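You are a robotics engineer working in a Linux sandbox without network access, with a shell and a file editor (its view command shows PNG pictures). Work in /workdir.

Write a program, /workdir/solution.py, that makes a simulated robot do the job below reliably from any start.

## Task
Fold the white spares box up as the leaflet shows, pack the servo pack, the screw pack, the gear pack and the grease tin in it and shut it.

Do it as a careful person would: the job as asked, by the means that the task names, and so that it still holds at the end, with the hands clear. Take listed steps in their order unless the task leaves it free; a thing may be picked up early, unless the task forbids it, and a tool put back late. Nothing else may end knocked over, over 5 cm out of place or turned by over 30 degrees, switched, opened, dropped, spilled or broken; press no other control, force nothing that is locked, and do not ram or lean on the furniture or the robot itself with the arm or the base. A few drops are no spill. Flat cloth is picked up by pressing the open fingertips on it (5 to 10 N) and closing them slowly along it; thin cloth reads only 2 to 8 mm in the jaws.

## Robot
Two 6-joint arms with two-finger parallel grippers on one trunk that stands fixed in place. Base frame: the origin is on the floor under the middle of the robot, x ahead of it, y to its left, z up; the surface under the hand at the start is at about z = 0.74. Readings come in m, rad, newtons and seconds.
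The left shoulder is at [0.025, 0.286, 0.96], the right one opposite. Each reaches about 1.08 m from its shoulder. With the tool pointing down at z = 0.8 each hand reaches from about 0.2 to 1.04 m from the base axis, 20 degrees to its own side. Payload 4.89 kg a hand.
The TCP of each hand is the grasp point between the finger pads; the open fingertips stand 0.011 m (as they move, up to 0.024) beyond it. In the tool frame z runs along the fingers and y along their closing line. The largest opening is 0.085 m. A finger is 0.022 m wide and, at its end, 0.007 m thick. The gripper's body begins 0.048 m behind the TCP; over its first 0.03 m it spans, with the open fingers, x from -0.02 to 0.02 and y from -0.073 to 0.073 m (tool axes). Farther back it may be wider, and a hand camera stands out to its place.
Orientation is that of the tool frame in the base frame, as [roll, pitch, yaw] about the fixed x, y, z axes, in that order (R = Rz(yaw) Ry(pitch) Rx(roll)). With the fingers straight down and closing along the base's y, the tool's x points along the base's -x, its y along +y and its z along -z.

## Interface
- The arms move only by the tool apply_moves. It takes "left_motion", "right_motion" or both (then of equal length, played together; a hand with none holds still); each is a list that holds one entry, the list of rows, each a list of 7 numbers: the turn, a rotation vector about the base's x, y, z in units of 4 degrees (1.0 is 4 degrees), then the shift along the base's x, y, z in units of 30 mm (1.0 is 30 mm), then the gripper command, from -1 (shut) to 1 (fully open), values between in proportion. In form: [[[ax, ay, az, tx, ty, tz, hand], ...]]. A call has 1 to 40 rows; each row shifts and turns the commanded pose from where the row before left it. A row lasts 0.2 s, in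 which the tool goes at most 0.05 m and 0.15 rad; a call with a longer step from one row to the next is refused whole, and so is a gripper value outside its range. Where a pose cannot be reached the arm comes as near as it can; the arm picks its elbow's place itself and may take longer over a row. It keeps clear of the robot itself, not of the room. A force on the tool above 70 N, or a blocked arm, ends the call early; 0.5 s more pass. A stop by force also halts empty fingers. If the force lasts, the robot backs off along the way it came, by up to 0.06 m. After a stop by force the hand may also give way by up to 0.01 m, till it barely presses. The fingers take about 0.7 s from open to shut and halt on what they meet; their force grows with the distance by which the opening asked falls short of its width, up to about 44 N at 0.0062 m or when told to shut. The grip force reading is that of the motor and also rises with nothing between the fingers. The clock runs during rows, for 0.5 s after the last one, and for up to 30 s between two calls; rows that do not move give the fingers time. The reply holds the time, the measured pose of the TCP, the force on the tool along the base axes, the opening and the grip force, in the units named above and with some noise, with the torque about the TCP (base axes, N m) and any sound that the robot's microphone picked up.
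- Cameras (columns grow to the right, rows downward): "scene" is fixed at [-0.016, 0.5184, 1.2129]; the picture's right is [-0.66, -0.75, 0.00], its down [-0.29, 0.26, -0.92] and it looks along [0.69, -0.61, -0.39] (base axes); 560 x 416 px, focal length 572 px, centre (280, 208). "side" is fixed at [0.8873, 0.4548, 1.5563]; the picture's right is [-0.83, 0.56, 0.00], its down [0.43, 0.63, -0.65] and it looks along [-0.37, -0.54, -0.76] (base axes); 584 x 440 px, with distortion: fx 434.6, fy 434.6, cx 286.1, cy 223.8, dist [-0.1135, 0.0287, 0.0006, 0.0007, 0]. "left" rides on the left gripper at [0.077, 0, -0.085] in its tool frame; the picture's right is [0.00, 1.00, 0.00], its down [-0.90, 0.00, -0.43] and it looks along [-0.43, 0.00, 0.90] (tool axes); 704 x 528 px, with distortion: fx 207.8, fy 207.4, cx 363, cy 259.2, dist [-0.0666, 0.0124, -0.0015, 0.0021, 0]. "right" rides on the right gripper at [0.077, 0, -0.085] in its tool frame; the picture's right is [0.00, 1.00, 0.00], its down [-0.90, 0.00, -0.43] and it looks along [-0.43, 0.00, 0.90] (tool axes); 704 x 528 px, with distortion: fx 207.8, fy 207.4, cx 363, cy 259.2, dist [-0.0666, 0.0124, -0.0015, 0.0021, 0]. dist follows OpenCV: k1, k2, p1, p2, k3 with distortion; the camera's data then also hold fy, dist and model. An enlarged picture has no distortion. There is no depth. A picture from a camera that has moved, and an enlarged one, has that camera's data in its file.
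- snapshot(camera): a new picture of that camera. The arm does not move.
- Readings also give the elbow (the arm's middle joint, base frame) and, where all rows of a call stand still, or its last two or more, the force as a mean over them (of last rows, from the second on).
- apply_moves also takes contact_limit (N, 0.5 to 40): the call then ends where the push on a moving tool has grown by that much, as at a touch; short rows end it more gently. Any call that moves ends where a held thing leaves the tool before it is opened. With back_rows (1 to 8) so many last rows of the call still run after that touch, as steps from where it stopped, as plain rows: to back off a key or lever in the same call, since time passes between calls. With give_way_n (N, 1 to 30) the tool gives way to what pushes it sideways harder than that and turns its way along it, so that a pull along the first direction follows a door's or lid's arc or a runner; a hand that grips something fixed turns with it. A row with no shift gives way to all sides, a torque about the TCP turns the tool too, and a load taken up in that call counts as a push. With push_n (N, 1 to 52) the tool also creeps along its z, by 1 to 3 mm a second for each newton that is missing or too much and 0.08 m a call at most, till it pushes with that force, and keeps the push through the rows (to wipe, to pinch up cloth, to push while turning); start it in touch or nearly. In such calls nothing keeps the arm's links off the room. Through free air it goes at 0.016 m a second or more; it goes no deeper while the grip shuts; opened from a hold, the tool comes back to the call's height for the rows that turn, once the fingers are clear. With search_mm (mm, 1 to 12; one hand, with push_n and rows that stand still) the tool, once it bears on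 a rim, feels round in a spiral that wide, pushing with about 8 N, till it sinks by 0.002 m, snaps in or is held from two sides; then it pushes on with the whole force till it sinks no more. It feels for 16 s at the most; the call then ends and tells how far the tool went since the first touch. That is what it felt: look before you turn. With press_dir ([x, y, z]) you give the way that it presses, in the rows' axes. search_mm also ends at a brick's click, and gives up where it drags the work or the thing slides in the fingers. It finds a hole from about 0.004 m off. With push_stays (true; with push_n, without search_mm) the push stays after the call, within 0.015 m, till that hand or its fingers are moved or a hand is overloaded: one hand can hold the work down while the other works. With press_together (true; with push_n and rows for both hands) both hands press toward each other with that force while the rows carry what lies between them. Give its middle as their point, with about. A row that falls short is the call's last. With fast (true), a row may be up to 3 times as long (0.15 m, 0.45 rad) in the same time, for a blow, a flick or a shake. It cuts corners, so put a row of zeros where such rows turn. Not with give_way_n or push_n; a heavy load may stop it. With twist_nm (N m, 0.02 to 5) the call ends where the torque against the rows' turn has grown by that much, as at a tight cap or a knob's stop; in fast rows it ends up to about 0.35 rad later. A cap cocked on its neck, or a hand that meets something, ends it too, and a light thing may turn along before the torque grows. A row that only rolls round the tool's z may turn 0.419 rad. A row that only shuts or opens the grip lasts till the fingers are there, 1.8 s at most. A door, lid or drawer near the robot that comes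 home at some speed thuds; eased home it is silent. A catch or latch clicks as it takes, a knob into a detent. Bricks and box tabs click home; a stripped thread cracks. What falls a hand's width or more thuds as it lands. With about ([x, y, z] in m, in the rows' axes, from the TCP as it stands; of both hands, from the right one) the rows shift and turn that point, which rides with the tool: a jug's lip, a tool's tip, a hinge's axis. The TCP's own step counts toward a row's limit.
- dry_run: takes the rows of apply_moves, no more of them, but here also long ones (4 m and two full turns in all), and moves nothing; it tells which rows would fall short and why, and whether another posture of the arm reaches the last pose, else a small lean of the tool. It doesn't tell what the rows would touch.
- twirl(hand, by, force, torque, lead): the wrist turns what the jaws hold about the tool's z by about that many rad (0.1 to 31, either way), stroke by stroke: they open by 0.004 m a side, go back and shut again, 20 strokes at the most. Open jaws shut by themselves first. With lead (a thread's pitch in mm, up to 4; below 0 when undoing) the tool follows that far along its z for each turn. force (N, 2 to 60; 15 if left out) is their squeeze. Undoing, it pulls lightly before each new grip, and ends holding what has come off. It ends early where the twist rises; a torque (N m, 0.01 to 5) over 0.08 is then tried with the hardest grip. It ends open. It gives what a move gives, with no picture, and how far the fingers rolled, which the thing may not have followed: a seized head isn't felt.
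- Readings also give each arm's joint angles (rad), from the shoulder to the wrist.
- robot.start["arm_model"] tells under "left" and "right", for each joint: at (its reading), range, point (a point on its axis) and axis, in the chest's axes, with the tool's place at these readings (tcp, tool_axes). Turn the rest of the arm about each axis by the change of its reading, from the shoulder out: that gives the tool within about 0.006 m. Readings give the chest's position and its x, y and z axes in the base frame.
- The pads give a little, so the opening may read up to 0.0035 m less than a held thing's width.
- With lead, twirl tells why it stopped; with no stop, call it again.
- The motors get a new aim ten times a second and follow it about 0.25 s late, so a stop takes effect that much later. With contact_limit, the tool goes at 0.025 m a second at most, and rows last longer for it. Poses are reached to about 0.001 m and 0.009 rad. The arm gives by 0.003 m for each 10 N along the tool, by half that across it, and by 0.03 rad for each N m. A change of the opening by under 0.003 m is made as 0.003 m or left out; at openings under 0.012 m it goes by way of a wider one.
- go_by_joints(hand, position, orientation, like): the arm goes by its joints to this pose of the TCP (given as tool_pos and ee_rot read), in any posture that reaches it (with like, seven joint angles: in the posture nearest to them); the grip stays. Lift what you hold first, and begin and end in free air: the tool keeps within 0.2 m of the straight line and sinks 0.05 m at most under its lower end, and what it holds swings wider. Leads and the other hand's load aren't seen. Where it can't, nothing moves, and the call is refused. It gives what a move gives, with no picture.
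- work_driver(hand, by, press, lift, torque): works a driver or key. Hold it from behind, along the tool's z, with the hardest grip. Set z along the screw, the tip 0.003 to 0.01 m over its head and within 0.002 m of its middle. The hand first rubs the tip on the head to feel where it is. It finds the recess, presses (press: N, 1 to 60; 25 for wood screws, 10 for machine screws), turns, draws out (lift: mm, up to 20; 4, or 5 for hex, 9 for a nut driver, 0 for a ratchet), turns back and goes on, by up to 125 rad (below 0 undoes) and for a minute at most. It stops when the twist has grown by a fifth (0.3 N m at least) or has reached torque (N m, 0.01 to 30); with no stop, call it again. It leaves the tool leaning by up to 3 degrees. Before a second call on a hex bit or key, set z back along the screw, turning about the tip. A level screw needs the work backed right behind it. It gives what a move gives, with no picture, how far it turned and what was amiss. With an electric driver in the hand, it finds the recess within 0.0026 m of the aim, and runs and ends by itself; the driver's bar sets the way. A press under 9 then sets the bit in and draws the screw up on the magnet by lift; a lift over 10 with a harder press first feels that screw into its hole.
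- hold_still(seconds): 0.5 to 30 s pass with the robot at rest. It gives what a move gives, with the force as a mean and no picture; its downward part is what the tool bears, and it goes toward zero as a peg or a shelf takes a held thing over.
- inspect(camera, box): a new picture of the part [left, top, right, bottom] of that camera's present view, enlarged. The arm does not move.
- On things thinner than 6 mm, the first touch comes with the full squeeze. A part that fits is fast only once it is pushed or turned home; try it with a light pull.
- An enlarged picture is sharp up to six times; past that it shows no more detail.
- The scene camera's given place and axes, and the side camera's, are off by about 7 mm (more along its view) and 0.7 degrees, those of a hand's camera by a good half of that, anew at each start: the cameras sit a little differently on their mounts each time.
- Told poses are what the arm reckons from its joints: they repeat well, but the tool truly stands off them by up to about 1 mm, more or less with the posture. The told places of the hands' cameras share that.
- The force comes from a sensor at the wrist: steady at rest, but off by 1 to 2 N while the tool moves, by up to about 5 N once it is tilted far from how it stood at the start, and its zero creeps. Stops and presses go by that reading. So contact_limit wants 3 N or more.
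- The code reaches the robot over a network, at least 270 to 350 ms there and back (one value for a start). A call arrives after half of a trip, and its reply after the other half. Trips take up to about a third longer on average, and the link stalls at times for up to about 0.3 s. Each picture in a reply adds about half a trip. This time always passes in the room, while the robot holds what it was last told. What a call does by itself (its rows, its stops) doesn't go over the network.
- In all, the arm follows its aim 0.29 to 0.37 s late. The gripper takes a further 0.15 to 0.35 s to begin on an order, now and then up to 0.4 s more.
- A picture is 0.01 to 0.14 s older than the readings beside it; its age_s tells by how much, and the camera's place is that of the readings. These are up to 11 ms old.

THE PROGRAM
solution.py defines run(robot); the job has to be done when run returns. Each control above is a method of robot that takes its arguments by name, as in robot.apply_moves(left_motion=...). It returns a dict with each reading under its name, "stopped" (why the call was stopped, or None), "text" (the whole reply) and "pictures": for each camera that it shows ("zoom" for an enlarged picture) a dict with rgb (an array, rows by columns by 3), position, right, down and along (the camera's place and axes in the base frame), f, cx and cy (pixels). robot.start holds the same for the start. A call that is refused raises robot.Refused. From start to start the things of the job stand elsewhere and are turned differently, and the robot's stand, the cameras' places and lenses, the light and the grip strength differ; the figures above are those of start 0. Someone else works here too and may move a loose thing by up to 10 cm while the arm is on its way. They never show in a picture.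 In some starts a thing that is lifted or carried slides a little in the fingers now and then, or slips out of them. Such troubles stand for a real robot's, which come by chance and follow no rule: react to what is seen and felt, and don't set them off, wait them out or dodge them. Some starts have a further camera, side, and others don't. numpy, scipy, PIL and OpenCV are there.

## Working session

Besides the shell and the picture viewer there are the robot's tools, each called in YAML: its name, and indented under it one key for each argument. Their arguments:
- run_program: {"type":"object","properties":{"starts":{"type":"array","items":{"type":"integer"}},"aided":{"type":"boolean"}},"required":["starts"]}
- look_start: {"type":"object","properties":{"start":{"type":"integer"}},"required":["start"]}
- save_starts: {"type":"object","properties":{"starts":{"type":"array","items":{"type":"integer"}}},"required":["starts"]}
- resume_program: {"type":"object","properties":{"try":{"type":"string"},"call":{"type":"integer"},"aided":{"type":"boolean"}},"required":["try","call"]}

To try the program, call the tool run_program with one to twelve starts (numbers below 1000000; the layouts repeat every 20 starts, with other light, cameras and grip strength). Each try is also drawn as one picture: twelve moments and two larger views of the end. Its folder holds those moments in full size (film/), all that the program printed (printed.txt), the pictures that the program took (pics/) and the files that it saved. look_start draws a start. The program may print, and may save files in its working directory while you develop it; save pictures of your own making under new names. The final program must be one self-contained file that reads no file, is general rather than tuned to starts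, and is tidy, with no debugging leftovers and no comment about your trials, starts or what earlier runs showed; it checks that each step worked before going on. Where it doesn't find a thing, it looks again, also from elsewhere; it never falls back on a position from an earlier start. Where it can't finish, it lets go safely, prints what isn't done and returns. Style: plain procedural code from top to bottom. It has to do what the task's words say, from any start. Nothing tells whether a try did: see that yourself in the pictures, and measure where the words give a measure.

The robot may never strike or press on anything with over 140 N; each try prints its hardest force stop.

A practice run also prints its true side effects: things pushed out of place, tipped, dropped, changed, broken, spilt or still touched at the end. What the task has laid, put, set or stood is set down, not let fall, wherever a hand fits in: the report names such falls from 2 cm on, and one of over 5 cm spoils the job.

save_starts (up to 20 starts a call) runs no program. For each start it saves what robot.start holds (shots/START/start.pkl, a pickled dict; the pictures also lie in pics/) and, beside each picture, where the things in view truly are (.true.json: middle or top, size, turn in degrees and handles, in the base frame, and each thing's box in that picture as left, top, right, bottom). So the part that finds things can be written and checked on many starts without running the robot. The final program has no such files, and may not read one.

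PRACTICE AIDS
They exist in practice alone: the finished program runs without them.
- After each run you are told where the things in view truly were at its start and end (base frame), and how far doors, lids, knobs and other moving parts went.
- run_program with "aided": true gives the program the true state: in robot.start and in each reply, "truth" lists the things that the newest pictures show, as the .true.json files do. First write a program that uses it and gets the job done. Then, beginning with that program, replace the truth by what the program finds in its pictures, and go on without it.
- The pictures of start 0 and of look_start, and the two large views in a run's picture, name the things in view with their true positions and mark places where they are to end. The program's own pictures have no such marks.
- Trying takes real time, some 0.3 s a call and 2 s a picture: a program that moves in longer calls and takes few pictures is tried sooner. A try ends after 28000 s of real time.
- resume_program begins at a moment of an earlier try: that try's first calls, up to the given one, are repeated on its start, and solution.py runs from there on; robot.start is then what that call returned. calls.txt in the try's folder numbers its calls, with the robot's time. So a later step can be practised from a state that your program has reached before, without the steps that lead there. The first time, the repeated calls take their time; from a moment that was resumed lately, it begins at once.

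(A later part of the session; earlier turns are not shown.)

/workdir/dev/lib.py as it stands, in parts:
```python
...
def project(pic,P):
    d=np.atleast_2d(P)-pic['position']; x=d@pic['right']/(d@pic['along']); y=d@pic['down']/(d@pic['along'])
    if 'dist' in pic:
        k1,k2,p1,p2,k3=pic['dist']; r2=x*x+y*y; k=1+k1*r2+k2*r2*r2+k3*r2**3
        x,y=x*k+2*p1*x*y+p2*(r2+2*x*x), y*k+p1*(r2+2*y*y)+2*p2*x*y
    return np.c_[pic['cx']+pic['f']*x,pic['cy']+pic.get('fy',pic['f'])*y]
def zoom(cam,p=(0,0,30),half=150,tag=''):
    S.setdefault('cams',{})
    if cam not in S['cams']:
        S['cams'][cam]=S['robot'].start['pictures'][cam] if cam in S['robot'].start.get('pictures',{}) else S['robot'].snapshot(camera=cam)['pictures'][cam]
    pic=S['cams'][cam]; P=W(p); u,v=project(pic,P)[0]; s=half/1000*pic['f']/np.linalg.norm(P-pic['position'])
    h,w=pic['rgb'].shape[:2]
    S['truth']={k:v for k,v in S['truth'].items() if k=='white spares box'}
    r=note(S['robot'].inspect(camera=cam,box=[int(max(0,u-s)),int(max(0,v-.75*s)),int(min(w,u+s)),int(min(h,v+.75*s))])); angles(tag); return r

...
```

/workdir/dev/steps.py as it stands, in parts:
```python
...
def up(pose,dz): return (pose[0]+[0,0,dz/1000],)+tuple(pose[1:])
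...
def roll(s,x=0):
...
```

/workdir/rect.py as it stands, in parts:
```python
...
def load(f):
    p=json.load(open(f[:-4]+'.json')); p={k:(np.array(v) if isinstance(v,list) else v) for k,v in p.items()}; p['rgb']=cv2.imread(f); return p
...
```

run_program:
  starts: [1,12,18,19]
  aided: true

```text
start 1: the program ran to its end; ended at 14 s after 9 calls; force stops 0; side effects: none; picture: runs/038_start1/film.png
truly, at the start (base frame, m): white spares box middle [0.705, 0.225, 0.741], turned 162.0 degrees; servo pack middle [0.541, 0.298, 0.75], turned -171.0 degrees; white spares box inside top [0.705, 0.223, 0.743], turned 162.0 degrees; screw pack middle [0.453, -0.213, 0.748], turned -62.0 degrees; gear pack middle [0.473, 0.199, 0.748], turned 27.0 degrees; grease tin middle [0.539, -0.136, 0.748], turned -41.0 degrees; white spares box right front ear middle [0.631, 0.342, 0.741], turned to -0.0 degrees (shut 90.0, open 0.0); white spares box inner wall middle [0.751, 0.362, 0.741], turned to -0.0 degrees (shut 90.0, open 0.0); white spares box wall top middle [0.742, 0.335, 0.741], turned to -0.0 degrees (shut 90.0, open 0.0); white spares box front wall middle [0.733, 0.308, 0.741], turned to -0.0 degrees (shut 90.0, open 0.0); white spares box right side middle [0.604, 0.259, 0.741], turned to -0.0 degrees (shut 90.0, open 0.0); white spares box left front ear middle [0.835, 0.274, 0.741], turned to -0.0 degrees (shut 90.0, open 0.0); white spares box lid flap middle [0.628, -0.009, 0.741], turned to 0.0 degrees (shut 90.0, open 0.0); white spares box right back ear middle [0.577, 0.176, 0.741], turned to 0.0 degrees (shut 90.0, open 0.0); white spares box left side middle [0.807, 0.191, 0.741], turned to -0.0 degrees (shut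 90.0, open 0.0); white spares box back wall middle [0.678, 0.142, 0.741], turned to -0.0 degrees (shut 90.0, open 0.0)
truly, at the end (base frame, m): white spares box middle [0.705, 0.225, 0.741], turned 162.0 degrees; servo pack middle [0.541, 0.298, 0.75], turned -171.0 degrees; white spares box inside top [0.705, 0.223, 0.743], turned 162.0 degrees; screw pack middle [0.453, -0.213, 0.748], turned -62.0 degrees; gear pack middle [0.473, 0.199, 0.748], turned 27.0 degrees; grease tin middle [0.539, -0.136, 0.748], turned -41.0 degrees; white spares box lid middle [0.652, 0.064, 0.741], turned to -0.0 degrees (shut 90.0, open 0.0); white spares box right side middle [0.604, 0.259, 0.741], turned to -0.0 degrees (shut 90.0, open 0.0); white spares box back wall middle [0.678, 0.142, 0.741], turned to -0.0 degrees (shut 90.0, open 0.0); white spares box right front ear middle [0.631, 0.342, 0.741], turned to -0.0 degrees (shut 90.0, open 0.0); white spares box front wall middle [0.733, 0.308, 0.741], turned to -0.0 degrees (shut 90.0, open 0.0); white spares box left lid wing middle [0.742, 0.031, 0.741], turned to 0.0 degrees (shut 90.0, open 0.0); white spares box right lid wing middle [0.561, 0.092, 0.741], turned to 0.0 degrees (shut 90.0, open 0.0); white spares box lid flap middle [0.628, -0.009, 0.741], turned to 0.0 degrees (shut 90.0, open 0.0); white spares box wall top middle [0.742, 0.335, 0.741], turned to -0.0 degrees (shut 90.0, open 0.0); white spares box left back ear middle [0.78, 0.109, 0.741], turned to 0.0 degrees (shut 90.0, open 0.0)
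truly, parts that move: white spares box right front ear turns from 90 (shut) to 0 (open) degrees: -0 at the start, -0 to -0 on the way, -0 at the end; white spares box inner wall turns from 90 (shut) to 0 (open) degrees: -0 at the start, -0 to -0 on the way, -0 at the end; white spares box wall top turns from 90 (shut) to 0 (open) degrees: -0 at the start, -0 to -0 on the way, -0 at the end; white spares box front wall turns from 90 (shut) to 0 (open) degrees: -0 at the start, -0 to -0 on the way, -0 at the end; white spares box right side turns from 90 (shut) to 0 (open) degrees: -0 at the start, -0 to -0 on the way, -0 at the end; white spares box left front ear turns from 90 (shut) to 0 (open) degrees: -0 at the start, -0 to -0 on the way, -0 at the end; white spares box lid flap turns from 90 (shut) to 0 (open) degrees: 0 at the start, 0 to 0 on the way, 0 at the end; white spares box right back ear turns from 90 (shut) to 0 (open) degrees: 0 at the start, 0 to 0 on the way, 0 at the end
[0.7054 0.2247 0.74  ] [  0.    0.  161.6]
  t=2.3 l tip [ 35.7  48.3 390.3] err [ 0.8  0.1 -0.5] rot 0.2 F [-0.1 -0.  -0.3] gap 0.0 
  t=2.3 r tip [-84.6 409.4 390.9] err [0.4 0.7 0.1] rot 0.1 F [ 1.9  0.2 -1.2] gap 0.0 
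  t=7.0 l tip [ 33.7 -95.1 190.2] err [ 0.2 -0.6 -0.6] rot 0.2 F [-0.5  0.2  0.6] gap 0.0 
  t=7.0 r tip [-58.6 182.1 190.4] err [-0.2 -0.2 -0.4] rot 0.2 F [ 0.5  0.1 -0.7] gap 0.0 
  t=12.8 l tip [ 58.  -29.5 150.8] err [ 0.1 -0.9  0. ] rot 0.2 F [-0.2 -0.3 -0.2] gap 0.0 
  t=12.8 r tip [  0.  144.3 150.6] err [-0.4  0.2 -0.2] rot 0.2 F [ 0.2  0.3 -0.3] gap 0.0

start 12: the program ran to its end; ended at 13 s after 9 calls; force stops 0; side effects: none; picture: runs/038_start12/film.png
truly, at the start (base frame, m): white spares box middle [0.565, -0.032, 0.741], turned -62.0 degrees; servo pack middle [0.353, 0.095, 0.75], turned 30.0 degrees; white spares box inside top [0.567, -0.031, 0.743], turned -62.0 degrees; screw pack middle [0.938, -0.072, 0.748], turned 132.0 degrees; gear pack middle [0.604, 0.177, 0.748], turned -83.0 degrees; grease tin middle [0.677, -0.278, 0.748], turned 51.0 degrees; white spares box right front ear middle [0.537, -0.167, 0.741], turned to -0.0 degrees (shut 90.0, open 0.0); white spares box right side middle [0.615, -0.127, 0.741], turned to -0.0 degrees (shut 90.0, open 0.0); white spares box front wall middle [0.488, -0.072, 0.741], turned to -0.0 degrees (shut 90.0, open 0.0); white spares box wall top middle [0.462, -0.086, 0.741], turned to -0.0 degrees (shut 90.0, open 0.0); white spares box inner wall middle [0.437, -0.099, 0.741], turned to -0.0 degrees (shut 90.0, open 0.0); white spares box right back ear middle [0.692, -0.086, 0.741], turned to 0.0 degrees (shut 90.0, open 0.0); box leaflet middle [0.858, 0.23, 0.883], turned -46.0 degrees; white spares box left lid wing middle [0.673, 0.133, 0.741], turned to 0.0 degrees (shut 90.0, open 0.0); white spares box left back ear middle [0.593, 0.103, 0.741], turned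 to 0.0 degrees (shut 90.0, open 0.0); white spares box back wall middle [0.643, 0.009, 0.741], turned to -0.0 degrees (shut 90.0, open 0.0)
truly, at the end (base frame, m): white spares box middle [0.565, -0.032, 0.741], turned -62.0 degrees; servo pack middle [0.353, 0.095, 0.75], turned 30.0 degrees; white spares box inside top [0.567, -0.031, 0.743], turned -62.0 degrees; screw pack middle [0.938, -0.072, 0.748], turned 132.0 degrees; gear pack middle [0.604, 0.177, 0.748], turned -83.0 degrees; grease tin middle [0.677, -0.278, 0.748], turned 51.0 degrees; white spares box left back ear middle [0.593, 0.103, 0.741], turned to 0.0 degrees (shut 90.0, open 0.0); white spares box right side middle [0.615, -0.127, 0.741], turned to -0.0 degrees (shut 90.0, open 0.0); white spares box back wall middle [0.643, 0.009, 0.741], turned to -0.0 degrees (shut 90.0, open 0.0); white spares box left lid wing middle [0.673, 0.133, 0.741], turned to 0.0 degrees (shut 90.0, open 0.0); white spares box right back ear middle [0.692, -0.086, 0.741], turned to 0.0 degrees (shut 90.0, open 0.0); white spares box left side middle [0.516, 0.063, 0.741], turned to -0.0 degrees (shut 90.0, open 0.0); white spares box right front ear middle [0.537, -0.167, 0.741], turned to -0.0 degrees (shut 90.0, open 0.0); white spares box lid middle [0.715, 0.047, 0.741], turned to -0.0 degrees (shut 90.0, open 0.0); white spares box front wall middle [0.488, -0.072, 0.741], turned to -0.0 degrees (shut 90.0, open 0.0); white spares box wall top middle [0.462, -0.086, 0.741], turned to -0.0 degrees (shut 90.0, open 0.0)
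truly, parts that move: white spares box right front ear turns from 90 (shut) to 0 (open) degrees: -0 at the start, -0 to -0 on the way, -0 at the end; white spares box right side turns from 90 (shut) to 0 (open) degrees: -0 at the start, -0 to -0 on the way, -0 at the end; white spares box front wall turns from 90 (shut) to 0 (open) degrees: -0 at the start, -0 to -0 on the way, -0 at the end; white spares box wall top turns from 90 (shut) to 0 (open) degrees: -0 at the start, -0 to -0 on the way, -0 at the end; white spares box inner wall turns from 90 (shut) to 0 (open) degrees: -0 at the start, -0 to -0 on the way, -0 at the end; white spares box right back ear turns from 90 (shut) to 0 (open) degrees: 0 at the start, 0 to 0 on the way, 0 at the end; white spares box left lid wing turns from 90 (shut) to 0 (open) degrees: 0 at the start, 0 to 0 on the way, 0 at the end; white spares box left back ear turns from 90 (shut) to 0 (open) degrees: 0 at the start, 0 to 0 on the way, 0 at the end
[ 0.5654 -0.0317  0.74  ] [  0.     0.   -62.35]
  t=1.9 l tip [-153.6  184.   391.1] err [ 0.3 -0.1  0.3] rot 0.1 F [-0.1 -0.6 -0.1] gap 0.0 
  t=1.9 r tip [182.5   7.8 390.8] err [-0.3  0.1  0. ] rot 0.2 F [-0.1 -1.  -0.5] gap 0.0 
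  t=6.4 l tip [-109.1  153.1  191.1] err [-0.1 -0.9  0.3] rot 0.1 F [0.  0.1 0.5] gap 0.0 
  t=6.4 r tip [149.3  18.2 190.3] err [ 0.  -0.5 -0.5] rot 0.1 F [-0.2 -0.1  0.5] gap 0.0 
  t=12.2 l tip [-79.8  89.3 150.6] err [ 1.1 -0.5 -0.2] rot 0.3 F [0.1 0.  0.2] gap 0.0 
  t=12.2 r tip [ 79.5   5.6 150.3] err [-0.9  0.4 -0.5] rot 0.3 F [ 0.3 -0.9  0.1] gap 0.0

start 18: the program ran to its end; ended at 14 s after 9 calls; force stops 0; side effects: none; picture: runs/038_start18/film.png
truly, at the start (base frame, m): white spares box middle [0.619, 0.141, 0.741], turned -100.0 degrees; servo pack middle [0.464, 0.41, 0.75], turned 139.0 degrees; white spares box inside top [0.621, 0.141, 0.743], turned -100.0 degrees; screw pack middle [0.738, -0.116, 0.748], turned -19.0 degrees; gear pack middle [0.816, 0.286, 0.748], turned -117.0 degrees; grease tin middle [0.5, -0.013, 0.748], turned -112.0 degrees; white spares box left side middle [0.637, 0.247, 0.741], turned to -0.0 degrees (shut 90.0, open 0.0); white spares box left front ear middle [0.551, 0.262, 0.741], turned to -0.0 degrees (shut 90.0, open 0.0); white spares box left back ear middle [0.723, 0.232, 0.741], turned to 0.0 degrees (shut 90.0, open 0.0); white spares box right back ear middle [0.686, 0.021, 0.741], turned to 0.0 degrees (shut 90.0, open 0.0); white spares box right side middle [0.601, 0.036, 0.741], turned to -0.0 degrees (shut 90.0, open 0.0); white spares box right lid wing middle [0.772, 0.018, 0.741], turned to 0.0 degrees (shut 90.0, open 0.0); turntable middle [0.67, -0.365, 0.766], turned -90.0 degrees; white spares box left lid wing middle [0.805, 0.206, 0.741], turned to 0.0 degrees (shut 90.0, open 0.0); ring bearing middle [0.55, -0.335, 0.745], turned -90.0 degrees; white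 spares box front wall middle [0.533, 0.156, 0.741], turned to -0.0 degrees (shut 90.0, open 0.0)
truly, at the end (base frame, m): white spares box middle [0.619, 0.141, 0.741], turned -100.0 degrees; servo pack middle [0.464, 0.41, 0.75], turned 139.0 degrees; white spares box inside top [0.621, 0.141, 0.743], turned -100.0 degrees; screw pack middle [0.738, -0.116, 0.748], turned -19.0 degrees; gear pack middle [0.816, 0.286, 0.748], turned -117.0 degrees; grease tin middle [0.5, -0.013, 0.748], turned -112.0 degrees; white spares box left side middle [0.637, 0.247, 0.741], turned to -0.0 degrees (shut 90.0, open 0.0); white spares box right back ear middle [0.686, 0.021, 0.741], turned to 0.0 degrees (shut 90.0, open 0.0); white spares box right side middle [0.601, 0.036, 0.741], turned to -0.0 degrees (shut 90.0, open 0.0); white spares box left back ear middle [0.723, 0.232, 0.741], turned to 0.0 degrees (shut 90.0, open 0.0); white spares box back wall middle [0.705, 0.126, 0.741], turned to -0.0 degrees (shut 90.0, open 0.0); white spares box right lid wing middle [0.772, 0.018, 0.741], turned to 0.0 degrees (shut 90.0, open 0.0); white spares box left front ear middle [0.551, 0.262, 0.741], turned to -0.0 degrees (shut 90.0, open 0.0); white spares box front wall middle [0.533, 0.156, 0.741], turned to -0.0 degrees (shut 90.0, open 0.0); white spares box lid middle [0.786, 0.112, 0.741], turned to -0.0 degrees (shut 90.0, open 0.0); white spares box left lid wing middle [0.805, 0.206, 0.741], turned to 0.0 degrees (shut 90.0, open 0.0)
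truly, parts that move: white spares box left side turns from 90 (shut) to 0 (open) degrees: -0 at the start, -0 to -0 on the way, -0 at the end; white spares box left front ear turns from 90 (shut) to 0 (open) degrees: -0 at the start, -0 to -0 on the way, -0 at the end; white spares box left back ear turns from 90 (shut) to 0 (open) degrees: 0 at the start, 0 to 0 on the way, 0 at the end; white spares box right back ear turns from 90 (shut) to 0 (open) degrees: 0 at the start, 0 to 0 on the way, 0 at the end; white spares box right side turns from 90 (shut) to 0 (open) degrees: -0 at the start, -0 to -0 on the way, -0 at the end; white spares box right lid wing turns from 90 (shut) to 0 (open) degrees: 0 at the start, 0 to 0 on the way, 0 at the end; white spares box left lid wing turns from 90 (shut) to 0 (open) degrees: 0 at the start, 0 to 0 on the way, 0 at the end; white spares box front wall turns from 90 (shut) to 0 (open) degrees: -0 at the start, -0 to -0 on the way, -0 at the end
[0.619  0.1411 0.74  ] [  0.     0.   -99.95]
  t=2.4 l tip [-53.7  28.2 390.3] err [ 1.  -0.7 -0.5] rot 0.2 F [-0.  -0.4  0.1] gap 0.0 
  t=2.4 r tip [320.4  94.5 391.1] err [ 0.8 -0.2  0.3] rot 0.0 F [ 0.2 -0.2  0. ] gap 0.0 
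  t=7.1 l tip [-149.8   59.8  190.8] err [ 0.3  0.5 -0. ] rot 0.1 F [ 0.8 -0.3  0.4] gap 0.0 
  t=7.1 r tip [137.  109.8 190.5] err [-0.4  0.1 -0.3] rot 0.4 F [-0.   0.2  0.2] gap 0.0 
  t=13.1 l tip [-88.2  26.2 149.9] err [ 0.2  0.7 -0.9] rot 0.2 F [0.1 0.  0.1] gap 0.0 
  t=13.1 r tip [ 90.4  57.1 151.2] err [-0.5  0.   0.4] rot 0.2 F [0.  0.5 0.5] gap 0.0

start 19: the program ran to its end; ended at 13 s after 9 calls; force stops 0; side effects: none; picture: runs/038_start19/film.png
truly, at the start (base frame, m): white spares box middle [0.569, 0.09, 0.741], turned -74.0 degrees; servo pack middle [0.503, 0.323, 0.75], turned 28.0 degrees; white spares box inside top [0.57, 0.091, 0.743], turned -74.0 degrees; screw pack middle [0.571, -0.236, 0.748], turned -15.0 degrees; gear pack middle [0.481, 0.243, 0.748], turned 15.0 degrees; grease tin middle [0.753, -0.1, 0.748], turned -72.0 degrees; white spares box right front ear middle [0.513, -0.036, 0.741], turned to -0.0 degrees (shut 90.0, open 0.0); white spares box right side middle [0.597, -0.013, 0.741], turned to 0.0 degrees (shut 90.0, open 0.0); white spares box left side middle [0.54, 0.194, 0.741], turned to -0.0 degrees (shut 90.0, open 0.0); white spares box left back ear middle [0.623, 0.217, 0.741], turned to 0.0 degrees (shut 90.0, open 0.0); white spares box left front ear middle [0.455, 0.17, 0.741], turned to -0.0 degrees (shut 90.0, open 0.0); white spares box right back ear middle [0.681, 0.011, 0.741], turned to 0.0 degrees (shut 90.0, open 0.0); white spares box front wall middle [0.484, 0.067, 0.741], turned to -0.0 degrees (shut 90.0, open 0.0); white spares box left lid wing middle [0.708, 0.229, 0.741], turned to 0.0 degrees (shut 90.0, open 0.0); white spares box wall top middle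 [0.457, 0.059, 0.741], turned to -0.0 degrees (shut 90.0, open 0.0); white spares box inner wall middle [0.429, 0.051, 0.741], turned to -0.0 degrees (shut 90.0, open 0.0)
truly, at the end (base frame, m): white spares box middle [0.569, 0.09, 0.741], turned -74.0 degrees; servo pack middle [0.503, 0.323, 0.75], turned 28.0 degrees; white spares box inside top [0.57, 0.091, 0.743], turned -74.0 degrees; screw pack middle [0.571, -0.236, 0.748], turned -15.0 degrees; gear pack middle [0.481, 0.243, 0.748], turned 15.0 degrees; grease tin middle [0.753, -0.1, 0.748], turned -72.0 degrees; white spares box left back ear middle [0.623, 0.217, 0.741], turned to 0.0 degrees (shut 90.0, open 0.0); white spares box right side middle [0.597, -0.013, 0.741], turned to 0.0 degrees (shut 90.0, open 0.0); white spares box right back ear middle [0.681, 0.011, 0.741], turned to 0.0 degrees (shut 90.0, open 0.0); white spares box left side middle [0.54, 0.194, 0.741], turned to -0.0 degrees (shut 90.0, open 0.0); white spares box back wall middle [0.653, 0.114, 0.741], turned to -0.0 degrees (shut 90.0, open 0.0); white spares box left lid wing middle [0.708, 0.229, 0.741], turned to 0.0 degrees (shut 90.0, open 0.0); white spares box right front ear middle [0.513, -0.036, 0.741], turned to -0.0 degrees (shut 90.0, open 0.0); white spares box lid middle [0.731, 0.136, 0.741], turned to -0.0 degrees (shut 90.0, open 0.0); white spares box front wall middle [0.484, 0.067, 0.741], turned to -0.0 degrees (shut 90.0, open 0.0); white spares box right lid wing middle [0.76, 0.045, 0.741], turned to 0.0 degrees (shut 90.0, open 0.0)
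truly, parts that move: white spares box right front ear turns from 90 (shut) to 0 (open) degrees: -0 at the start, -0 to -0 on the way, -0 at the end; white spares box right side turns from 90 (shut) to 0 (open) degrees: 0 at the start, 0 to 0 on the way, 0 at the end; white spares box left side turns from 90 (shut) to 0 (open) degrees: -0 at the start, -0 to -0 on the way, -0 at the end; white spares box left back ear turns from 90 (shut) to 0 (open) degrees: 0 at the start, 0 to 0 on the way, 0 at the end; white spares box left front ear turns from 90 (shut) to 0 (open) degrees: -0 at the start, -0 to -0 on the way, -0 at the end; white spares box right back ear turns from 90 (shut) to 0 (open) degrees: 0 at the start, 0 to 0 on the way, 0 at the end; white spares box front wall turns from 90 (shut) to 0 (open) degrees: -0 at the start, -0 to -0 on the way, -0 at the end; white spares box left lid wing turns from 90 (shut) to 0 (open) degrees: 0 at the start, 0 to 0 on the way, 0 at the end
[0.5685 0.0905 0.74  ] [  0.    0.  -74.1]
  t=1.8 l tip [-71.4 112.2 390.7] err [ 0.1 -0.1 -0.1] rot 0.1 F [0.  0.4 0.1] gap 0.0 
  t=1.8 r tip [294.    7.7 391.6] err [ 0.  -0.6  0.8] rot 0.2 F [-0.  -0.1 -0.1] gap 0.0 
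  t=6.1 l tip [-129.2  130.   190.4] err [-0.7  0.3 -0.4] rot 0.3 F [ 0.5 -0.1  0.5] gap 0.0 
  t=6.1 r tip [152.5  49.8 190.5] err [ 0.2  0.1 -0.3] rot 0.3 F [ 0.1 -0.1 -0.1] gap 0.0 
  t=11.8 l tip [-88.   73.3 149.7] err [-0.3  0.9 -1.1] rot 0.2 F [0.3 0.6 0.3] gap 0.0 
  t=11.8 r tip [ 87.   22.5 150.7] err [-0.4 -0.2 -0.1] rot 0.2 F [0.2 0.1 0.1] gap 0.0
```

```bash
cd /workdir; ls runs | tail -4; ls runs/038*/pics
```

```text
038_start1
038_start12
038_start18
038_start19
runs/038_start1/pics:
000_left.json
000_left.png
000_right.json
000_right.png
000_scene.json
000_scene.png
000_side.json
000_side.png
002_left.json
002_left.png
003_right.json
003_right.png
006_left.json
006_left.png
007_right.json
007_right.png
010_left.json
010_left.png
011_right.json
011_right.png

runs/038_start12/pics:
000_left.json
000_left.png
000_right.json
000_right.png
000_scene.json
000_scene.png
000_side.json
000_side.png
002_left.json
002_left.png
003_right.json
003_right.png
006_left.json
006_left.png
007_right.json
007_right.png
010_left.json
010_left.png
011_right.json
011_right.png

runs/038_start18/pics:
000_left.json
000_left.png
000_right.json
000_right.png
000_scene.json
000_scene.png
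000_side.json
000_side.png
002_left.json
002_left.png
003_right.json
003_right.png
006_left.json
006_left.png
007_right.json
007_right.png
010_left.json
010_left.png
011_right.json
011_right.png

runs/038_start19/pics:
000_left.json
000_left.png
000_right.json
000_right.png
000_scene.json
000_scene.png
000_side.json
000_side.png
002_left.json
002_left.png
003_right.json
003_right.png
006_left.json
006_left.png
007_right.json
007_right.png
010_left.json
010_left.png
011_right.json
011_right.png
```

```bash
cd /workdir; python3 - <<'E'
import cv2,glob,numpy as np
rows=[]
for r in (38,39,40,41):
    fs=[f for f in sorted(glob.glob(f'runs/0{r}*/pics/*.png')) if '/000_' not in f] if r==38 else []
for d in ('038_start1','038_start12','038_start19'):
    fs=[f for f in sorted(glob.glob(f'runs/{d}/pics/*.png')) if '/000_' not in f]
    ims=[cv2.resize(cv2.imread(f),(528,396),interpolation=cv2.INTER_AREA) for f in (fs[0],fs[3],fs[4])]
    rows.append(np.hstack(ims))
cv2.imwrite('m.png',np.vstack(rows))
E
```

```text
(no output)
```

View /workdir/m.png

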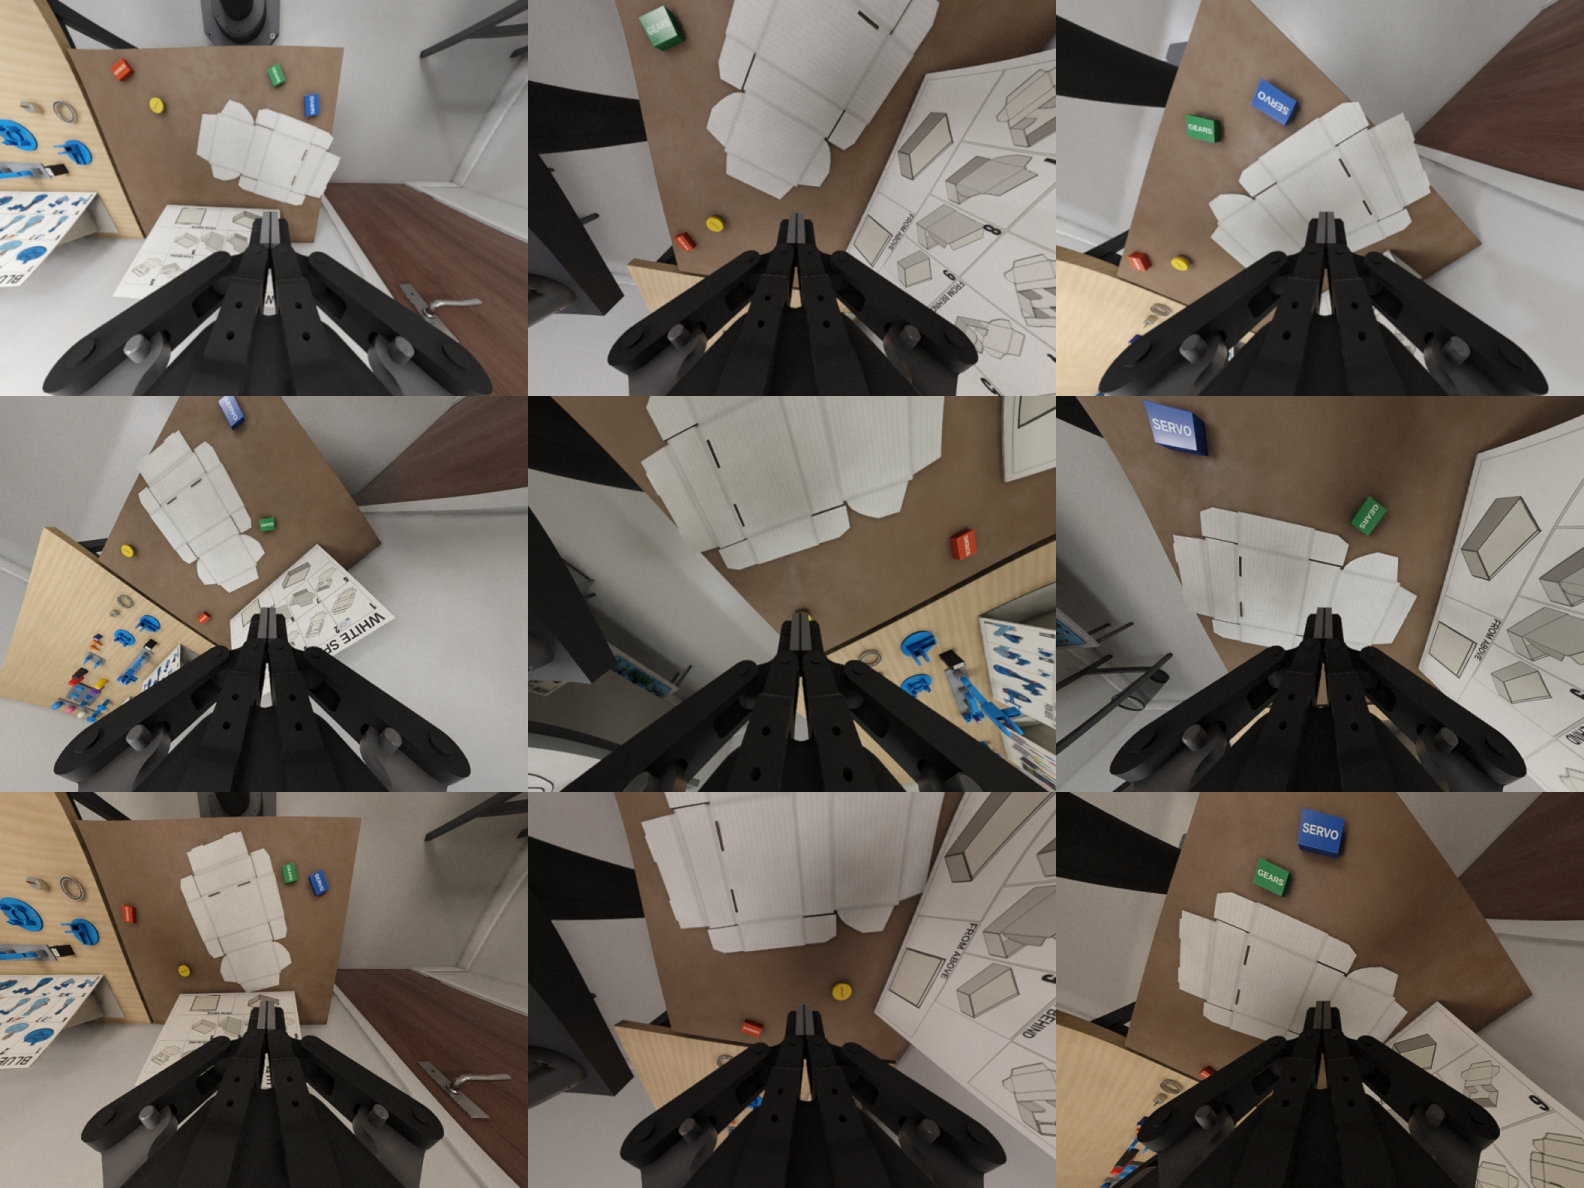

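```bash
mkdir -p /workdir/src; cd /workdir; cat > src/a_model.py <<'E'
"""Fold the white spares box from its flat blank, pack the four things in it and shut it.

Lengths are in mm and angles in degrees. The box frame has its origin on the table under the
middle of the box's floor, X to the box's right, Y toward its lid and Z up. The table frame is
the robot's base frame raised to the table top.
"""
import re

import cv2
import numpy as np
from scipy.ndimage import map_coordinates
from scipy.optimize import least_squares
from scipy.spatial.transform import Rotation

TABLE_HEIGHT = 740.0
HANDS = ("left", "right")
HAND = {-1: "left", 1: "right"}
SIDE = {"left": -1, "right": 1}
UP = np.array([0.0, 0.0, 1.0])

# The things in their order of packing: length, width, height, hue, place in the box.
THINGS = {
    "servo pack": (52, 36, 20, 222, (-27, -24)),
    "screw pack": (46, 30, 17, 5, (-28, 24)),
    "gear pack": (42, 32, 17, 138, (33, -24)),
    "grease tin": (39, 39, 17, 50, (33, 24)),
}


def mirrored(half):
    return half + [(-x, y) for x, y in reversed(half)]


# The blank's panels: parent, a point of the crease, the way from the crease outward, outline.
PANELS = {
    "floor": (None, (0, 0), 0, mirrored([(81.5, -61.5), (81.5, 61.5)])),
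    "front wall": ("floor", (0, -61.5), -90, mirrored([(82.8, -113), (82.8, -61.5)])),
    "wall top": ("front wall", (0, -113), -90, mirrored([(78.7, -119), (78.7, -113)])),
    "inner wall": ("wall top", (0, -119), -90, mirrored(
        [(27, -168), (29, -171.3), (61, -171.3), (63, -168), (76.2, -168), (78.5, -119)])),
    "back wall": ("floor", (0, 61.5), 90, mirrored([(81.5, 61.5), (81.5, 113)])),
    "lid": ("back wall", (0, 113), 90, mirrored([(77.7, 113), (77.7, 226)])),
    "flap": ("lid", (0, 226), 90, mirrored([(72, 226), (61, 268)])),
}
for s in (-1, 1):
    PANELS["side", s] = ("floor", (81.5 * s, 0), 90 - 90 * s, [
        (s * x, y) for x, y in ((81.5, -58.8), (132.8, -58.8), (132.8, 58.8), (81.5, 58.8))])
    PANELS["wing", s] = ("lid", (77 * s, 0), 90 - 90 * s, [
        (s * x, y) for x, y in ((77, 118.5), (86, 120), (95, 127), (104, 137), (112, 150),
                                (120.3, 165), (120.3, 202), (77, 218))])
    for e in (-1, 1):
        PANELS["ear", s, e] = (("side", s), (0, 58.8 * e), 90 * e, [
            (s * x, e * y) for x, y in ((84.5, 58.8), (131, 58.8), (131, 98), (121, 117.7), (84.5, 117.7))])

# What the program knows at the moment.
S = {}


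class Failed(Exception):
    """A step that could not be done."""


def cs(angle):
    return np.cos(np.radians(angle)), np.sin(np.radians(angle))


def level(azimuth):
    return np.array([*cs(azimuth), 0.0])


def unit(v):
    return np.asarray(v, float) / np.linalg.norm(v)


def wrap(angle):
    return (angle + 180) % 360 - 180


def turn(axis, angle):
    return Rotation.from_rotvec(np.radians(angle) * np.asarray(axis, float)).as_matrix()


def to_table(points, place=None):
    x, y, yaw = S["box"] if place is None else place
    return np.asarray(points, float) @ turn(UP, yaw).T + [x, y, 0]


def to_box(points, place=None):
    x, y, yaw = S["box"] if place is None else place
    return (np.asarray(points, float) - [x, y, 0]) @ turn(UP, yaw)


def panel_frames(place, folds):
    """For each panel, the turn and shift that take it from the flat blank to the table frame."""
    frames = {"floor": (turn(UP, place[2]), np.array([place[0], place[1], 0.0]))}
    for name, (parent, crease, outward, _) in PANELS.items():
        if parent:
            R, t = frames[parent]
            fold, pivot = turn(level(outward - 90), folds[name]), np.array([*crease, 1.5])
            frames[name] = (R @ fold, t + R @ (pivot - fold @ pivot))
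    return frames


def card_faces(place, folds):
    """The card as polygons in the table frame: both faces of each panel and its cut edges."""
    faces = []
    for name, (R, t) in panel_frames(place, folds).items():
        low, high = (np.array([(x, y, z) for x, y in PANELS[name][3]]) @ R.T + t for z in (0, 3))
        faces += [low, high] + [np.array([low[i - 1], low[i], high[i], high[i - 1]]) for i in range(len(low))]
    return faces
E
cat > src/c_vision.py <<'E'


# ---------------------------------------------------------------- pictures

CELL = 3.0
GRID = np.stack(np.meshgrid(np.arange(150, 1150, CELL), np.arange(-600, 700, CELL), [0.0], indexing="ij"), -1)[:, :, 0]


def prepare(camera, picture):
    """A picture without lens distortion, with a map that is +1 on white card and -1 on the table."""
    K = np.array([[picture["f"], 0, picture["cx"]], [0, picture.get("fy", picture["f"]), picture["cy"]], [0, 0, 1]])
    rgb = np.asarray(picture["rgb"], np.float32)[:, :, :3]
    if picture.get("dist") is not None:
        rgb = cv2.undistort(rgb, K, np.array(picture["dist"], float))
    soft = cv2.GaussianBlur(rgb, (0, 0), 1.0) + 4
    white = np.median(soft[soft[:, :, 2] >= np.percentile(soft[:, :, 2], 92)], axis=0)
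    red, _, blue = (soft / white).transpose(2, 0, 1)
    warm, bright = np.clip((np.log(red / blue) - 0.12) / 0.18, 0, 1), np.clip((blue - 0.3) / 0.2, 0, 1)
    return {"camera": camera, "K": K, "rgb": (rgb + 4) / white,
            "card": ((1 - warm) * bright - warm * np.clip((red - 0.15) / 0.1, 0, 1)).astype(np.float32),
            "position": np.array(picture["position"]) * 1000 - TABLE_HEIGHT * UP,
            "axes": np.array([picture["right"], picture["down"], picture["along"]], float)}


def take(*cameras):
    return [prepare(camera, S["robot"].snapshot(camera=camera)["pictures"][camera]) for camera in cameras]


def project(picture, points, mount=None):
    """Pixels of table-frame points. The mount holds the camera's shift, turn and edge blur."""
    mount = S["mounts"][picture["camera"]] if mount is None else mount
    seen = ((points - picture["position"]) @ picture["axes"].T - mount[:3]) @ turn(mount[3:6], 1)
    return (seen / np.maximum(seen[..., 2:], 10.0) @ picture["K"].T)[..., :2]


def sample(image, pixels):
    pixels = pixels.astype(np.float32)
    return cv2.remap(image.astype(np.float32), pixels[..., 0], pixels[..., 1], cv2.INTER_LINEAR)


def filled(polygons, shape):
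    mask = np.zeros(shape, np.uint8)
    for polygon in polygons:
        cv2.fillPoly(mask, [np.round(np.clip(polygon, -9000, 9000) * 16).astype(np.int32)], 1, shift=4)
    return mask


def cells(points):
    """Column and row of table-frame points in the maps of the table."""
    return (np.asarray(points)[..., :2] - GRID[0, 0, :2])[..., ::-1] / CELL


# ---------------------------------------------------------------- finding the box

def search_box(pictures, yaws, radius):
    """Coarse place of the box: its outline is laid over the table at each turn."""
    maps = [sample(p["card"], project(p, GRID)) for p in pictures]
    x, y, _ = S["box"]
    column, row = np.round(cells([x, y])).astype(int)
    best = (-np.inf, None)
    for yaw in yaws:
        score = 0
        for picture, seen in zip(pictures, maps):
            eye = picture["position"]
            shadows = [eye + (f - eye) * eye[2] / np.maximum(eye[2] - f[:, 2:], 30) for f in card_faces((x, y, yaw), S["folds"])]
            mask = filled([(f[:, 1::-1] - [y, x]) / CELL + 110 for f in shadows], (221, 221)).astype(np.float32)
            rim = cv2.blur(mask, (3, 3)) - cv2.blur(mask, (15, 15))
            score = score + cv2.filter2D(seen, -1, rim + 0.05 * mask, borderType=cv2.BORDER_CONSTANT)
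        score[np.hypot(GRID[..., 0] - x, GRID[..., 1] - y) > radius] = -np.inf
        if score.max() > best[0]:
            best = (score.max(), (*GRID.reshape(-1, 3)[score.argmax(), :2], yaw))
    S["box"] = np.array(best[1])


def rim_points():
    """Points along the card's cut edges, each with its panel and the edge's direction."""
    names, points, directions = [], [], []
    for name, (_, _, _, outline) in PANELS.items():
        corners = np.array([(x, y, 0.0) for x, y in outline])
        for a, b in zip(corners, np.roll(corners, -1, axis=0)):
            length = np.linalg.norm(b - a)
            for d in np.arange(3, length - 2.9, 3.0):
                for z in (0, 3):
                    names.append(list(PANELS).index(name))
                    points.append(a + unit(b - a) * d + z * UP)
                    directions.append(unit(b - a))
    return np.array(names), np.array(points), np.array(directions)


RIM_PANEL, RIM_POINT, RIM_DIRECTION = rim_points()


def rim(place, folds, along=0.0):
    R, t = (np.array(part)[RIM_PANEL] for part in zip(*panel_frames(place, folds).values()))
    return np.einsum("nij,nj->ni", R, RIM_POINT + along * RIM_DIRECTION) + t


def card_edges(picture, span):
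    """Where the card's outline against the table lies, within span pixels of where it is expected."""
    height, width = picture["card"].shape
    pixels = project(picture, rim(S["box"], S["folds"]))
    normals = (project(picture, rim(S["box"], S["folds"], 1.0)) - pixels)[:, ::-1] * [1, -1]
    normals /= np.linalg.norm(normals, axis=1, keepdims=True) + 1e-9
    mask = filled([4 * project(picture, f) for f in card_faces(S["box"], S["folds"])], (4 * height, 4 * width))

    def covered(distance):
        return map_coordinates(mask, 4 * (pixels + distance * normals).T[::-1], order=0, cval=1) > 0

    normals[covered(0.4)] *= -1
    index = np.flatnonzero(~covered(0.4) & ~covered(3) & ~covered(5) & covered(-2.5))
    if len(index) == 0:
        return index, pixels[index], normals[index], 0
    steps = np.arange(-span - 4, span + 4.1, 0.5)
    lines = sample(picture["rgb"], pixels[index, None] + steps[:, None] * normals[index, None]) + 0.01
    inner, outer = cv2.blur(lines, (3, 1))[:, 3:-13], cv2.blur(lines, (3, 1))[:, 13:-3]
    fall = cv2.GaussianBlur(lines[:, 7:-9, 2] - lines[:, 9:-7, 2], (5, 1), 1.0)
    warmth_in, warmth_out = (np.log(c[..., 0] / c[..., 2]) for c in (inner, outer))
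    likely = (warmth_in < 0.22) & (warmth_out - warmth_in > 0.15) & (outer[..., 0] > 0.15) & (inner[..., 2] > 1.25 * outer[..., 2])
    peak = (fall >= np.roll(fall, 1, 1)) & (fall > np.roll(fall, -1, 1)) & (fall > 0.04) & likely
    peak[:, [0, -1]] = False
    k = np.where(peak, fall / (1 + (steps[8:-8] / span) ** 2), 0).argmax(1)
    found = np.flatnonzero(peak.any(1))
    a, b, c = (fall[found, k[found] + i] for i in (-1, 0, 1))
    offset = steps[8:-8][k[found]] + 0.25 * (a - c) / (a - 2 * b + c)
    return index[found], pixels[index[found]] + offset[:, None] * normals[index[found]], normals[index[found]], len(index)


def fit_box(pictures, free=(), calibrate=False):
    """Refine the box's place, the free folds and, if asked, the cameras' mounts on the card's edges.

    Returns the share of the outline that is seen where it should be."""
    cameras = sorted({p["camera"] for p in pictures}) if calibrate else []
    first = np.r_[S["box"], [S["folds"][name] for name in free], *(S["mounts"][c] for c in cameras)]
    doubt = np.r_[30, 30, 10, [25] * len(free), [5, 5, 5, 0.5, 0.5, 0.5, 0.3] * len(cameras)]

    def unpack(x):
        mounts = dict(zip(cameras, x[3 + len(free):].reshape(-1, 7)))
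        return x[:3], {**S["folds"], **dict(zip(free, x[3:]))}, {**S["mounts"], **mounts}

    def misses(x):
        place, folds, mounts = unpack(x)
        points = rim(place, folds)
        return np.concatenate([((project(p, points[index], mounts[p["camera"]]) - pixels) * normals).sum(1) + mounts[p["camera"]][6]
                               for p, (index, pixels, normals, _) in zip(pictures, edges)])

    x = first
    for span in (14, 9, 6, 3, 2):
        edges = [card_edges(p, span) for p in pictures]
        x = least_squares(lambda v: np.r_[misses(v), (v - first) / doubt], x, loss="cauchy", f_scale=span / 5, max_nfev=12, x_scale=doubt).x
        S["box"], S["folds"], S["mounts"] = unpack(x)
    S["miss"] = misses(x); S["edges"] = edges
    return np.sum(abs(misses(x)) < 1) / max(1, sum(e[3] for e in edges))
E
cat > vt.py <<'E'
import sys,glob,json,time,pickle
src=''.join(open(f).read() for f in sorted(glob.glob('/workdir/src/[ac]_*.py'))); exec(src)
np.set_printoptions(precision=2,suppress=True,linewidth=200)
def loadpic(f):
    p=json.load(open(f[:-4]+'.json')); p['rgb']=cv2.imread(f)[:,:,::-1]
    return prepare(f.split('_')[-1][:-4],p)
def reset():
    S['box']=np.array([600.,0,-90]); S['folds']={k:0. for k in PANELS}; S['mounts']={c:np.zeros(7) for c in ('left','right','scene','side')}
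def overlay(p,e=None,k=2):
    im=np.clip(p['rgb']*220,0,255).astype(np.uint8)[:,:,::-1]; im=cv2.resize(im,None,fx=k,fy=k,interpolation=cv2.INTER_CUBIC)
    for n,(R,t) in panel_frames(S['box'],S['folds']).items():
        q=project(p,np.array([(x,y,3.) for x,y in PANELS[n][3]])@R.T+t)
        cv2.polylines(im,[np.round((q*k+(k-1)/2)*16).astype(np.int32)],True,(0,0,255),1,cv2.LINE_AA,4)
    if e is not None:
        for q in e[1]: cv2.circle(im,tuple(np.round(q*k+(k-1)/2).astype(int)),1,(255,0,0),-1)
    return im
E
cat > t.py <<'E'
exec(open('/workdir/vt.py').read())
res=[]
for d in sorted(glob.glob('runs/038*')):
    reset(); fs=[f for f in sorted(glob.glob(d+'/pics/*.png')) if '/000_' not in f]
    P=[loadpic(f) for f in fs]; sc=loadpic(d+'/pics/000_scene.png')
    t=time.time(); search_box(P[:2],range(-180,180,4),500); print(d,'coarse',S['box'],'%.1fs'%(time.time()-t))
    t=time.time(); q=fit_box(P[:2],calibrate=True); print('  survey',S['box'],'%.2f'%q,'%.1fs'%(time.time()-t))
    t=time.time(); q=fit_box(P,calibrate=True); print('  all',S['box'],'%.2f'%q,'%.1fs'%(time.time()-t),'rms %.2f'%np.sqrt(np.mean(np.clip(S['miss'],-1,1)**2)),S['mounts']['left'],S['mounts']['right'])
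    i=0
    for p,(idx,px,n,_) in zip(P,S['edges']):
        m=S['miss'][i:i+len(idx)]; i+=len(idx)
        pts=rim(S['box'],S['folds'])[idx]; dirs=RIM_DIRECTION[idx]; out=np.c_[dirs[:,1],-dirs[:,0],0*dirs[:,0]]
        g=((project(p,pts+out@turn(UP,S['box'][2]).T)-project(p,pts))*n).sum(1)
        for a,b,c,o in zip(idx,m,g,out): res.append((*RIM_POINT[a],*(o*np.sign(c))[:2],-b/abs(c)))
    b0=S['box'].copy()
    for p in P: S['box']=b0.copy(); q=fit_box([p]); print('     ',p['camera'],S['box']-b0,'%.2f'%q)
np.save('res.npy',np.array(res))
E
python3 t.py
```

```text
runs/038_start1 coarse [705. 219. 160.] 2.2s
  survey [709.18 221.92 161.17] 0.86 0.4s
  all [705.76 225.03 161.52] 0.77 0.7s rms 0.30 [-0.15  2.29  5.4   0.01  0.34 -0.23  0.08] [ 2.7   0.99 -3.23 -0.09  0.41 -0.05  0.04]
      left [-0.08  0.03  0.02] 0.86
      right [ 0.02  0.02 -0.  ] 0.86
      left [ 0.56  1.69 -0.05] 0.72
      right [-0.01  0.    0.02] 0.96
      left [-0.   -0.02 -0.03] 0.66
      right [ 0.01 -0.05 -0.01] 0.64
runs/038_start12 coarse [561. -33. -64.] 2.4s
  survey [562.   -33.94 -62.39] 0.96 0.4s
  all [565.78 -32.09 -62.23] 0.86 0.7s rms 0.31 [ 1.72  0.36  4.06 -0.26  0.27 -0.41 -0.18] [-1.77 -0.52 12.74  0.1   0.36  0.25  0.14]
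      left [ 0.01 -0.11  0.01] 0.95
      right [-0.02 -0.02  0.01] 0.95
      left [0.35 0.32 0.11] 0.96
      right [ 0.08 -0.09  0.01] 0.80
      left [ 0.02  0.18 -0.03] 0.74
      right [-0.08 -0.06 -0.  ] 0.75
runs/038_start18 coarse [ 621.  138. -100.] 2.4s
  survey [ 613.25  135.24 -100.48] 0.94 0.4s
  all [618.86 141.26 -99.77] 0.85 0.7s rms 0.37 [ 6.7   3.18  0.53  0.03  0.33 -0.7   0.09] [-2.71 -2.75 -2.7   0.18  0.27 -0.21  0.19]
      left [ 0.1  -0.   -0.03] 0.94
      right [-0.07  0.07  0.01] 0.92
      left [0.13 0.25 0.04] 0.95
      right [ 0.81 -0.42 -0.04] 0.92
      left [-0.22  0.15  0.02] 0.76
      right [-0.06 -0.13 -0.07] 0.70
runs/038_start19 coarse [567.  84. -72.] 2.4s
  survey [564.01  83.6  -74.  ] 0.96 0.4s
  all [568.51  89.77 -74.53] 0.88 0.6s rms 0.33 [ 4.76  2.68 -2.54  0.17  0.18  0.64 -0.06] [-2.64  0.35 -1.22 -0.31 -0.3   0.44 -0.11]
      left [-0.07 -0.12 -0.1 ] 0.96
      right [-0.  0. -0.] 0.94
      left [-0.05 -0.1   0.06] 0.93
      right [-0.02 -0.02  0.06] 0.91
      left [ 0.15  0.01 -0.03] 0.74
      right [ 0.03  0.02 -0.04] 0.78
```

```bash
cd /workdir; cat > t2.py <<'E'
import numpy as np, cv2
r=np.load('res.npy'); r[:,3]*=np.sign(r[:,0]); r[:,0]=abs(r[:,0])
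k=3.4; im=np.full((int(470*k),int(330*k),3),255,np.uint8)
keys={}
for a in r: keys.setdefault((round(a[0],1),round(a[1],1),round(a[3],2),round(a[4],2)),[]).append(a[5])
last=None
for (x,y,nx,ny),v in sorted(keys.items(),key=lambda kv:(kv[0][2:],kv[0][1],kv[0][0])):
    if len(v)<6: continue
    m=np.median(v); P=lambda x,y:(int((x+20)*k),int((285-y)*k))
    cv2.circle(im,P(x,y),2,(0,0,0),-1); cv2.line(im,P(x,y),P(x+nx*m*10,y+ny*m*10),(0,0,255),1)
segs={}
for a in r: segs.setdefault((round(a[3],2),round(a[4],2),round(a[0]*a[3]+a[1]*a[4])),[]).append(a)
for s,v in sorted(segs.items()):
    v=np.array(v)
    if len(v)<25: continue
    t=-v[:,0]*s[1]+v[:,1]*s[0]; o=np.argsort(t); parts=np.array_split(v[o],3)
    print(s,len(v),' '.join('(%.0f,%.0f):%+.2f'%(*p[:,:2].mean(0),np.median(p[:,5])) for p in parts))
cv2.imwrite('m.png',im[:,:int(190*k)])
E
python3 t2.py
```

```text
(np.float64(-0.0), np.float64(-1.0), 118) 437 (92,-118):+0.33 (103,-118):+0.29 (114,-118):+0.28
(np.float64(-0.0), np.float64(-1.0), 168) 350 (6,-168):+0.16 (17,-168):+0.16 (59,-168):+0.22
(np.float64(-0.0), np.float64(-1.0), 171) 274 (36,-171):-0.09 (45,-171):-0.19 (54,-171):-0.13
(np.float64(0.0), np.float64(1.0), 118) 368 (115,118):-0.80 (107,118):-0.72 (99,118):-0.73
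(np.float64(0.0), np.float64(1.0), 226) 30 (75,226):-0.05 (75,226):+0.40 (72,226):+0.07
(np.float64(0.0), np.float64(1.0), 268) 638 (47,268):+0.32 (27,268):+0.25 (9,268):+0.40
(np.float64(0.16), np.float64(-0.99), -104) 25 (80,119):-0.72 (83,119):-0.38 (83,119):-0.33
(np.float64(0.35), np.float64(0.94), 231) 540 (112,205):+0.46 (99,210):+0.84 (86,215):+1.08
(np.float64(0.74), np.float64(-0.67), -14) 150 (97,129):-0.13 (99,131):-0.16 (101,134):-0.07
(np.float64(0.85), np.float64(-0.52), 17) 188 (106,140):-0.16 (108,143):-0.09 (110,147):-0.10
(np.float64(0.87), np.float64(-0.48), 25) 181 (114,153):-0.15 (116,157):-0.31 (117,160):-0.36
(np.float64(0.89), np.float64(-0.45), 161) 238 (124,-113):-0.09 (126,-107):-0.12 (129,-102):-0.24
(np.float64(0.89), np.float64(0.45), 161) 278 (129,102):-0.72 (126,107):-0.63 (124,113):-0.62
(np.float64(0.97), np.float64(0.25), 127) 608 (70,234):+0.49 (67,246):+0.23 (63,259):+0.05
(np.float64(1.0), np.float64(-0.05), 84) 618 (77,-157):-0.16 (77,-142):+0.11 (78,-128):+0.27
(np.float64(1.0), np.float64(-0.0), 78) 87 (78,177):+0.57 (78,221):+0.65 (78,223):+0.37
(np.float64(1.0), np.float64(0.0), 120) 516 (120,172):-0.02 (120,183):-0.02 (120,194):-0.07
(np.float64(1.0), np.float64(-0.0), 131) 1203 (131,-84):-0.19 (131,-4):-0.18 (131,84):-0.13
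(np.float64(1.0), np.float64(0.0), 133) 1929 (133,-38):-0.07 (133,-0):-0.07 (133,38):-0.04
```

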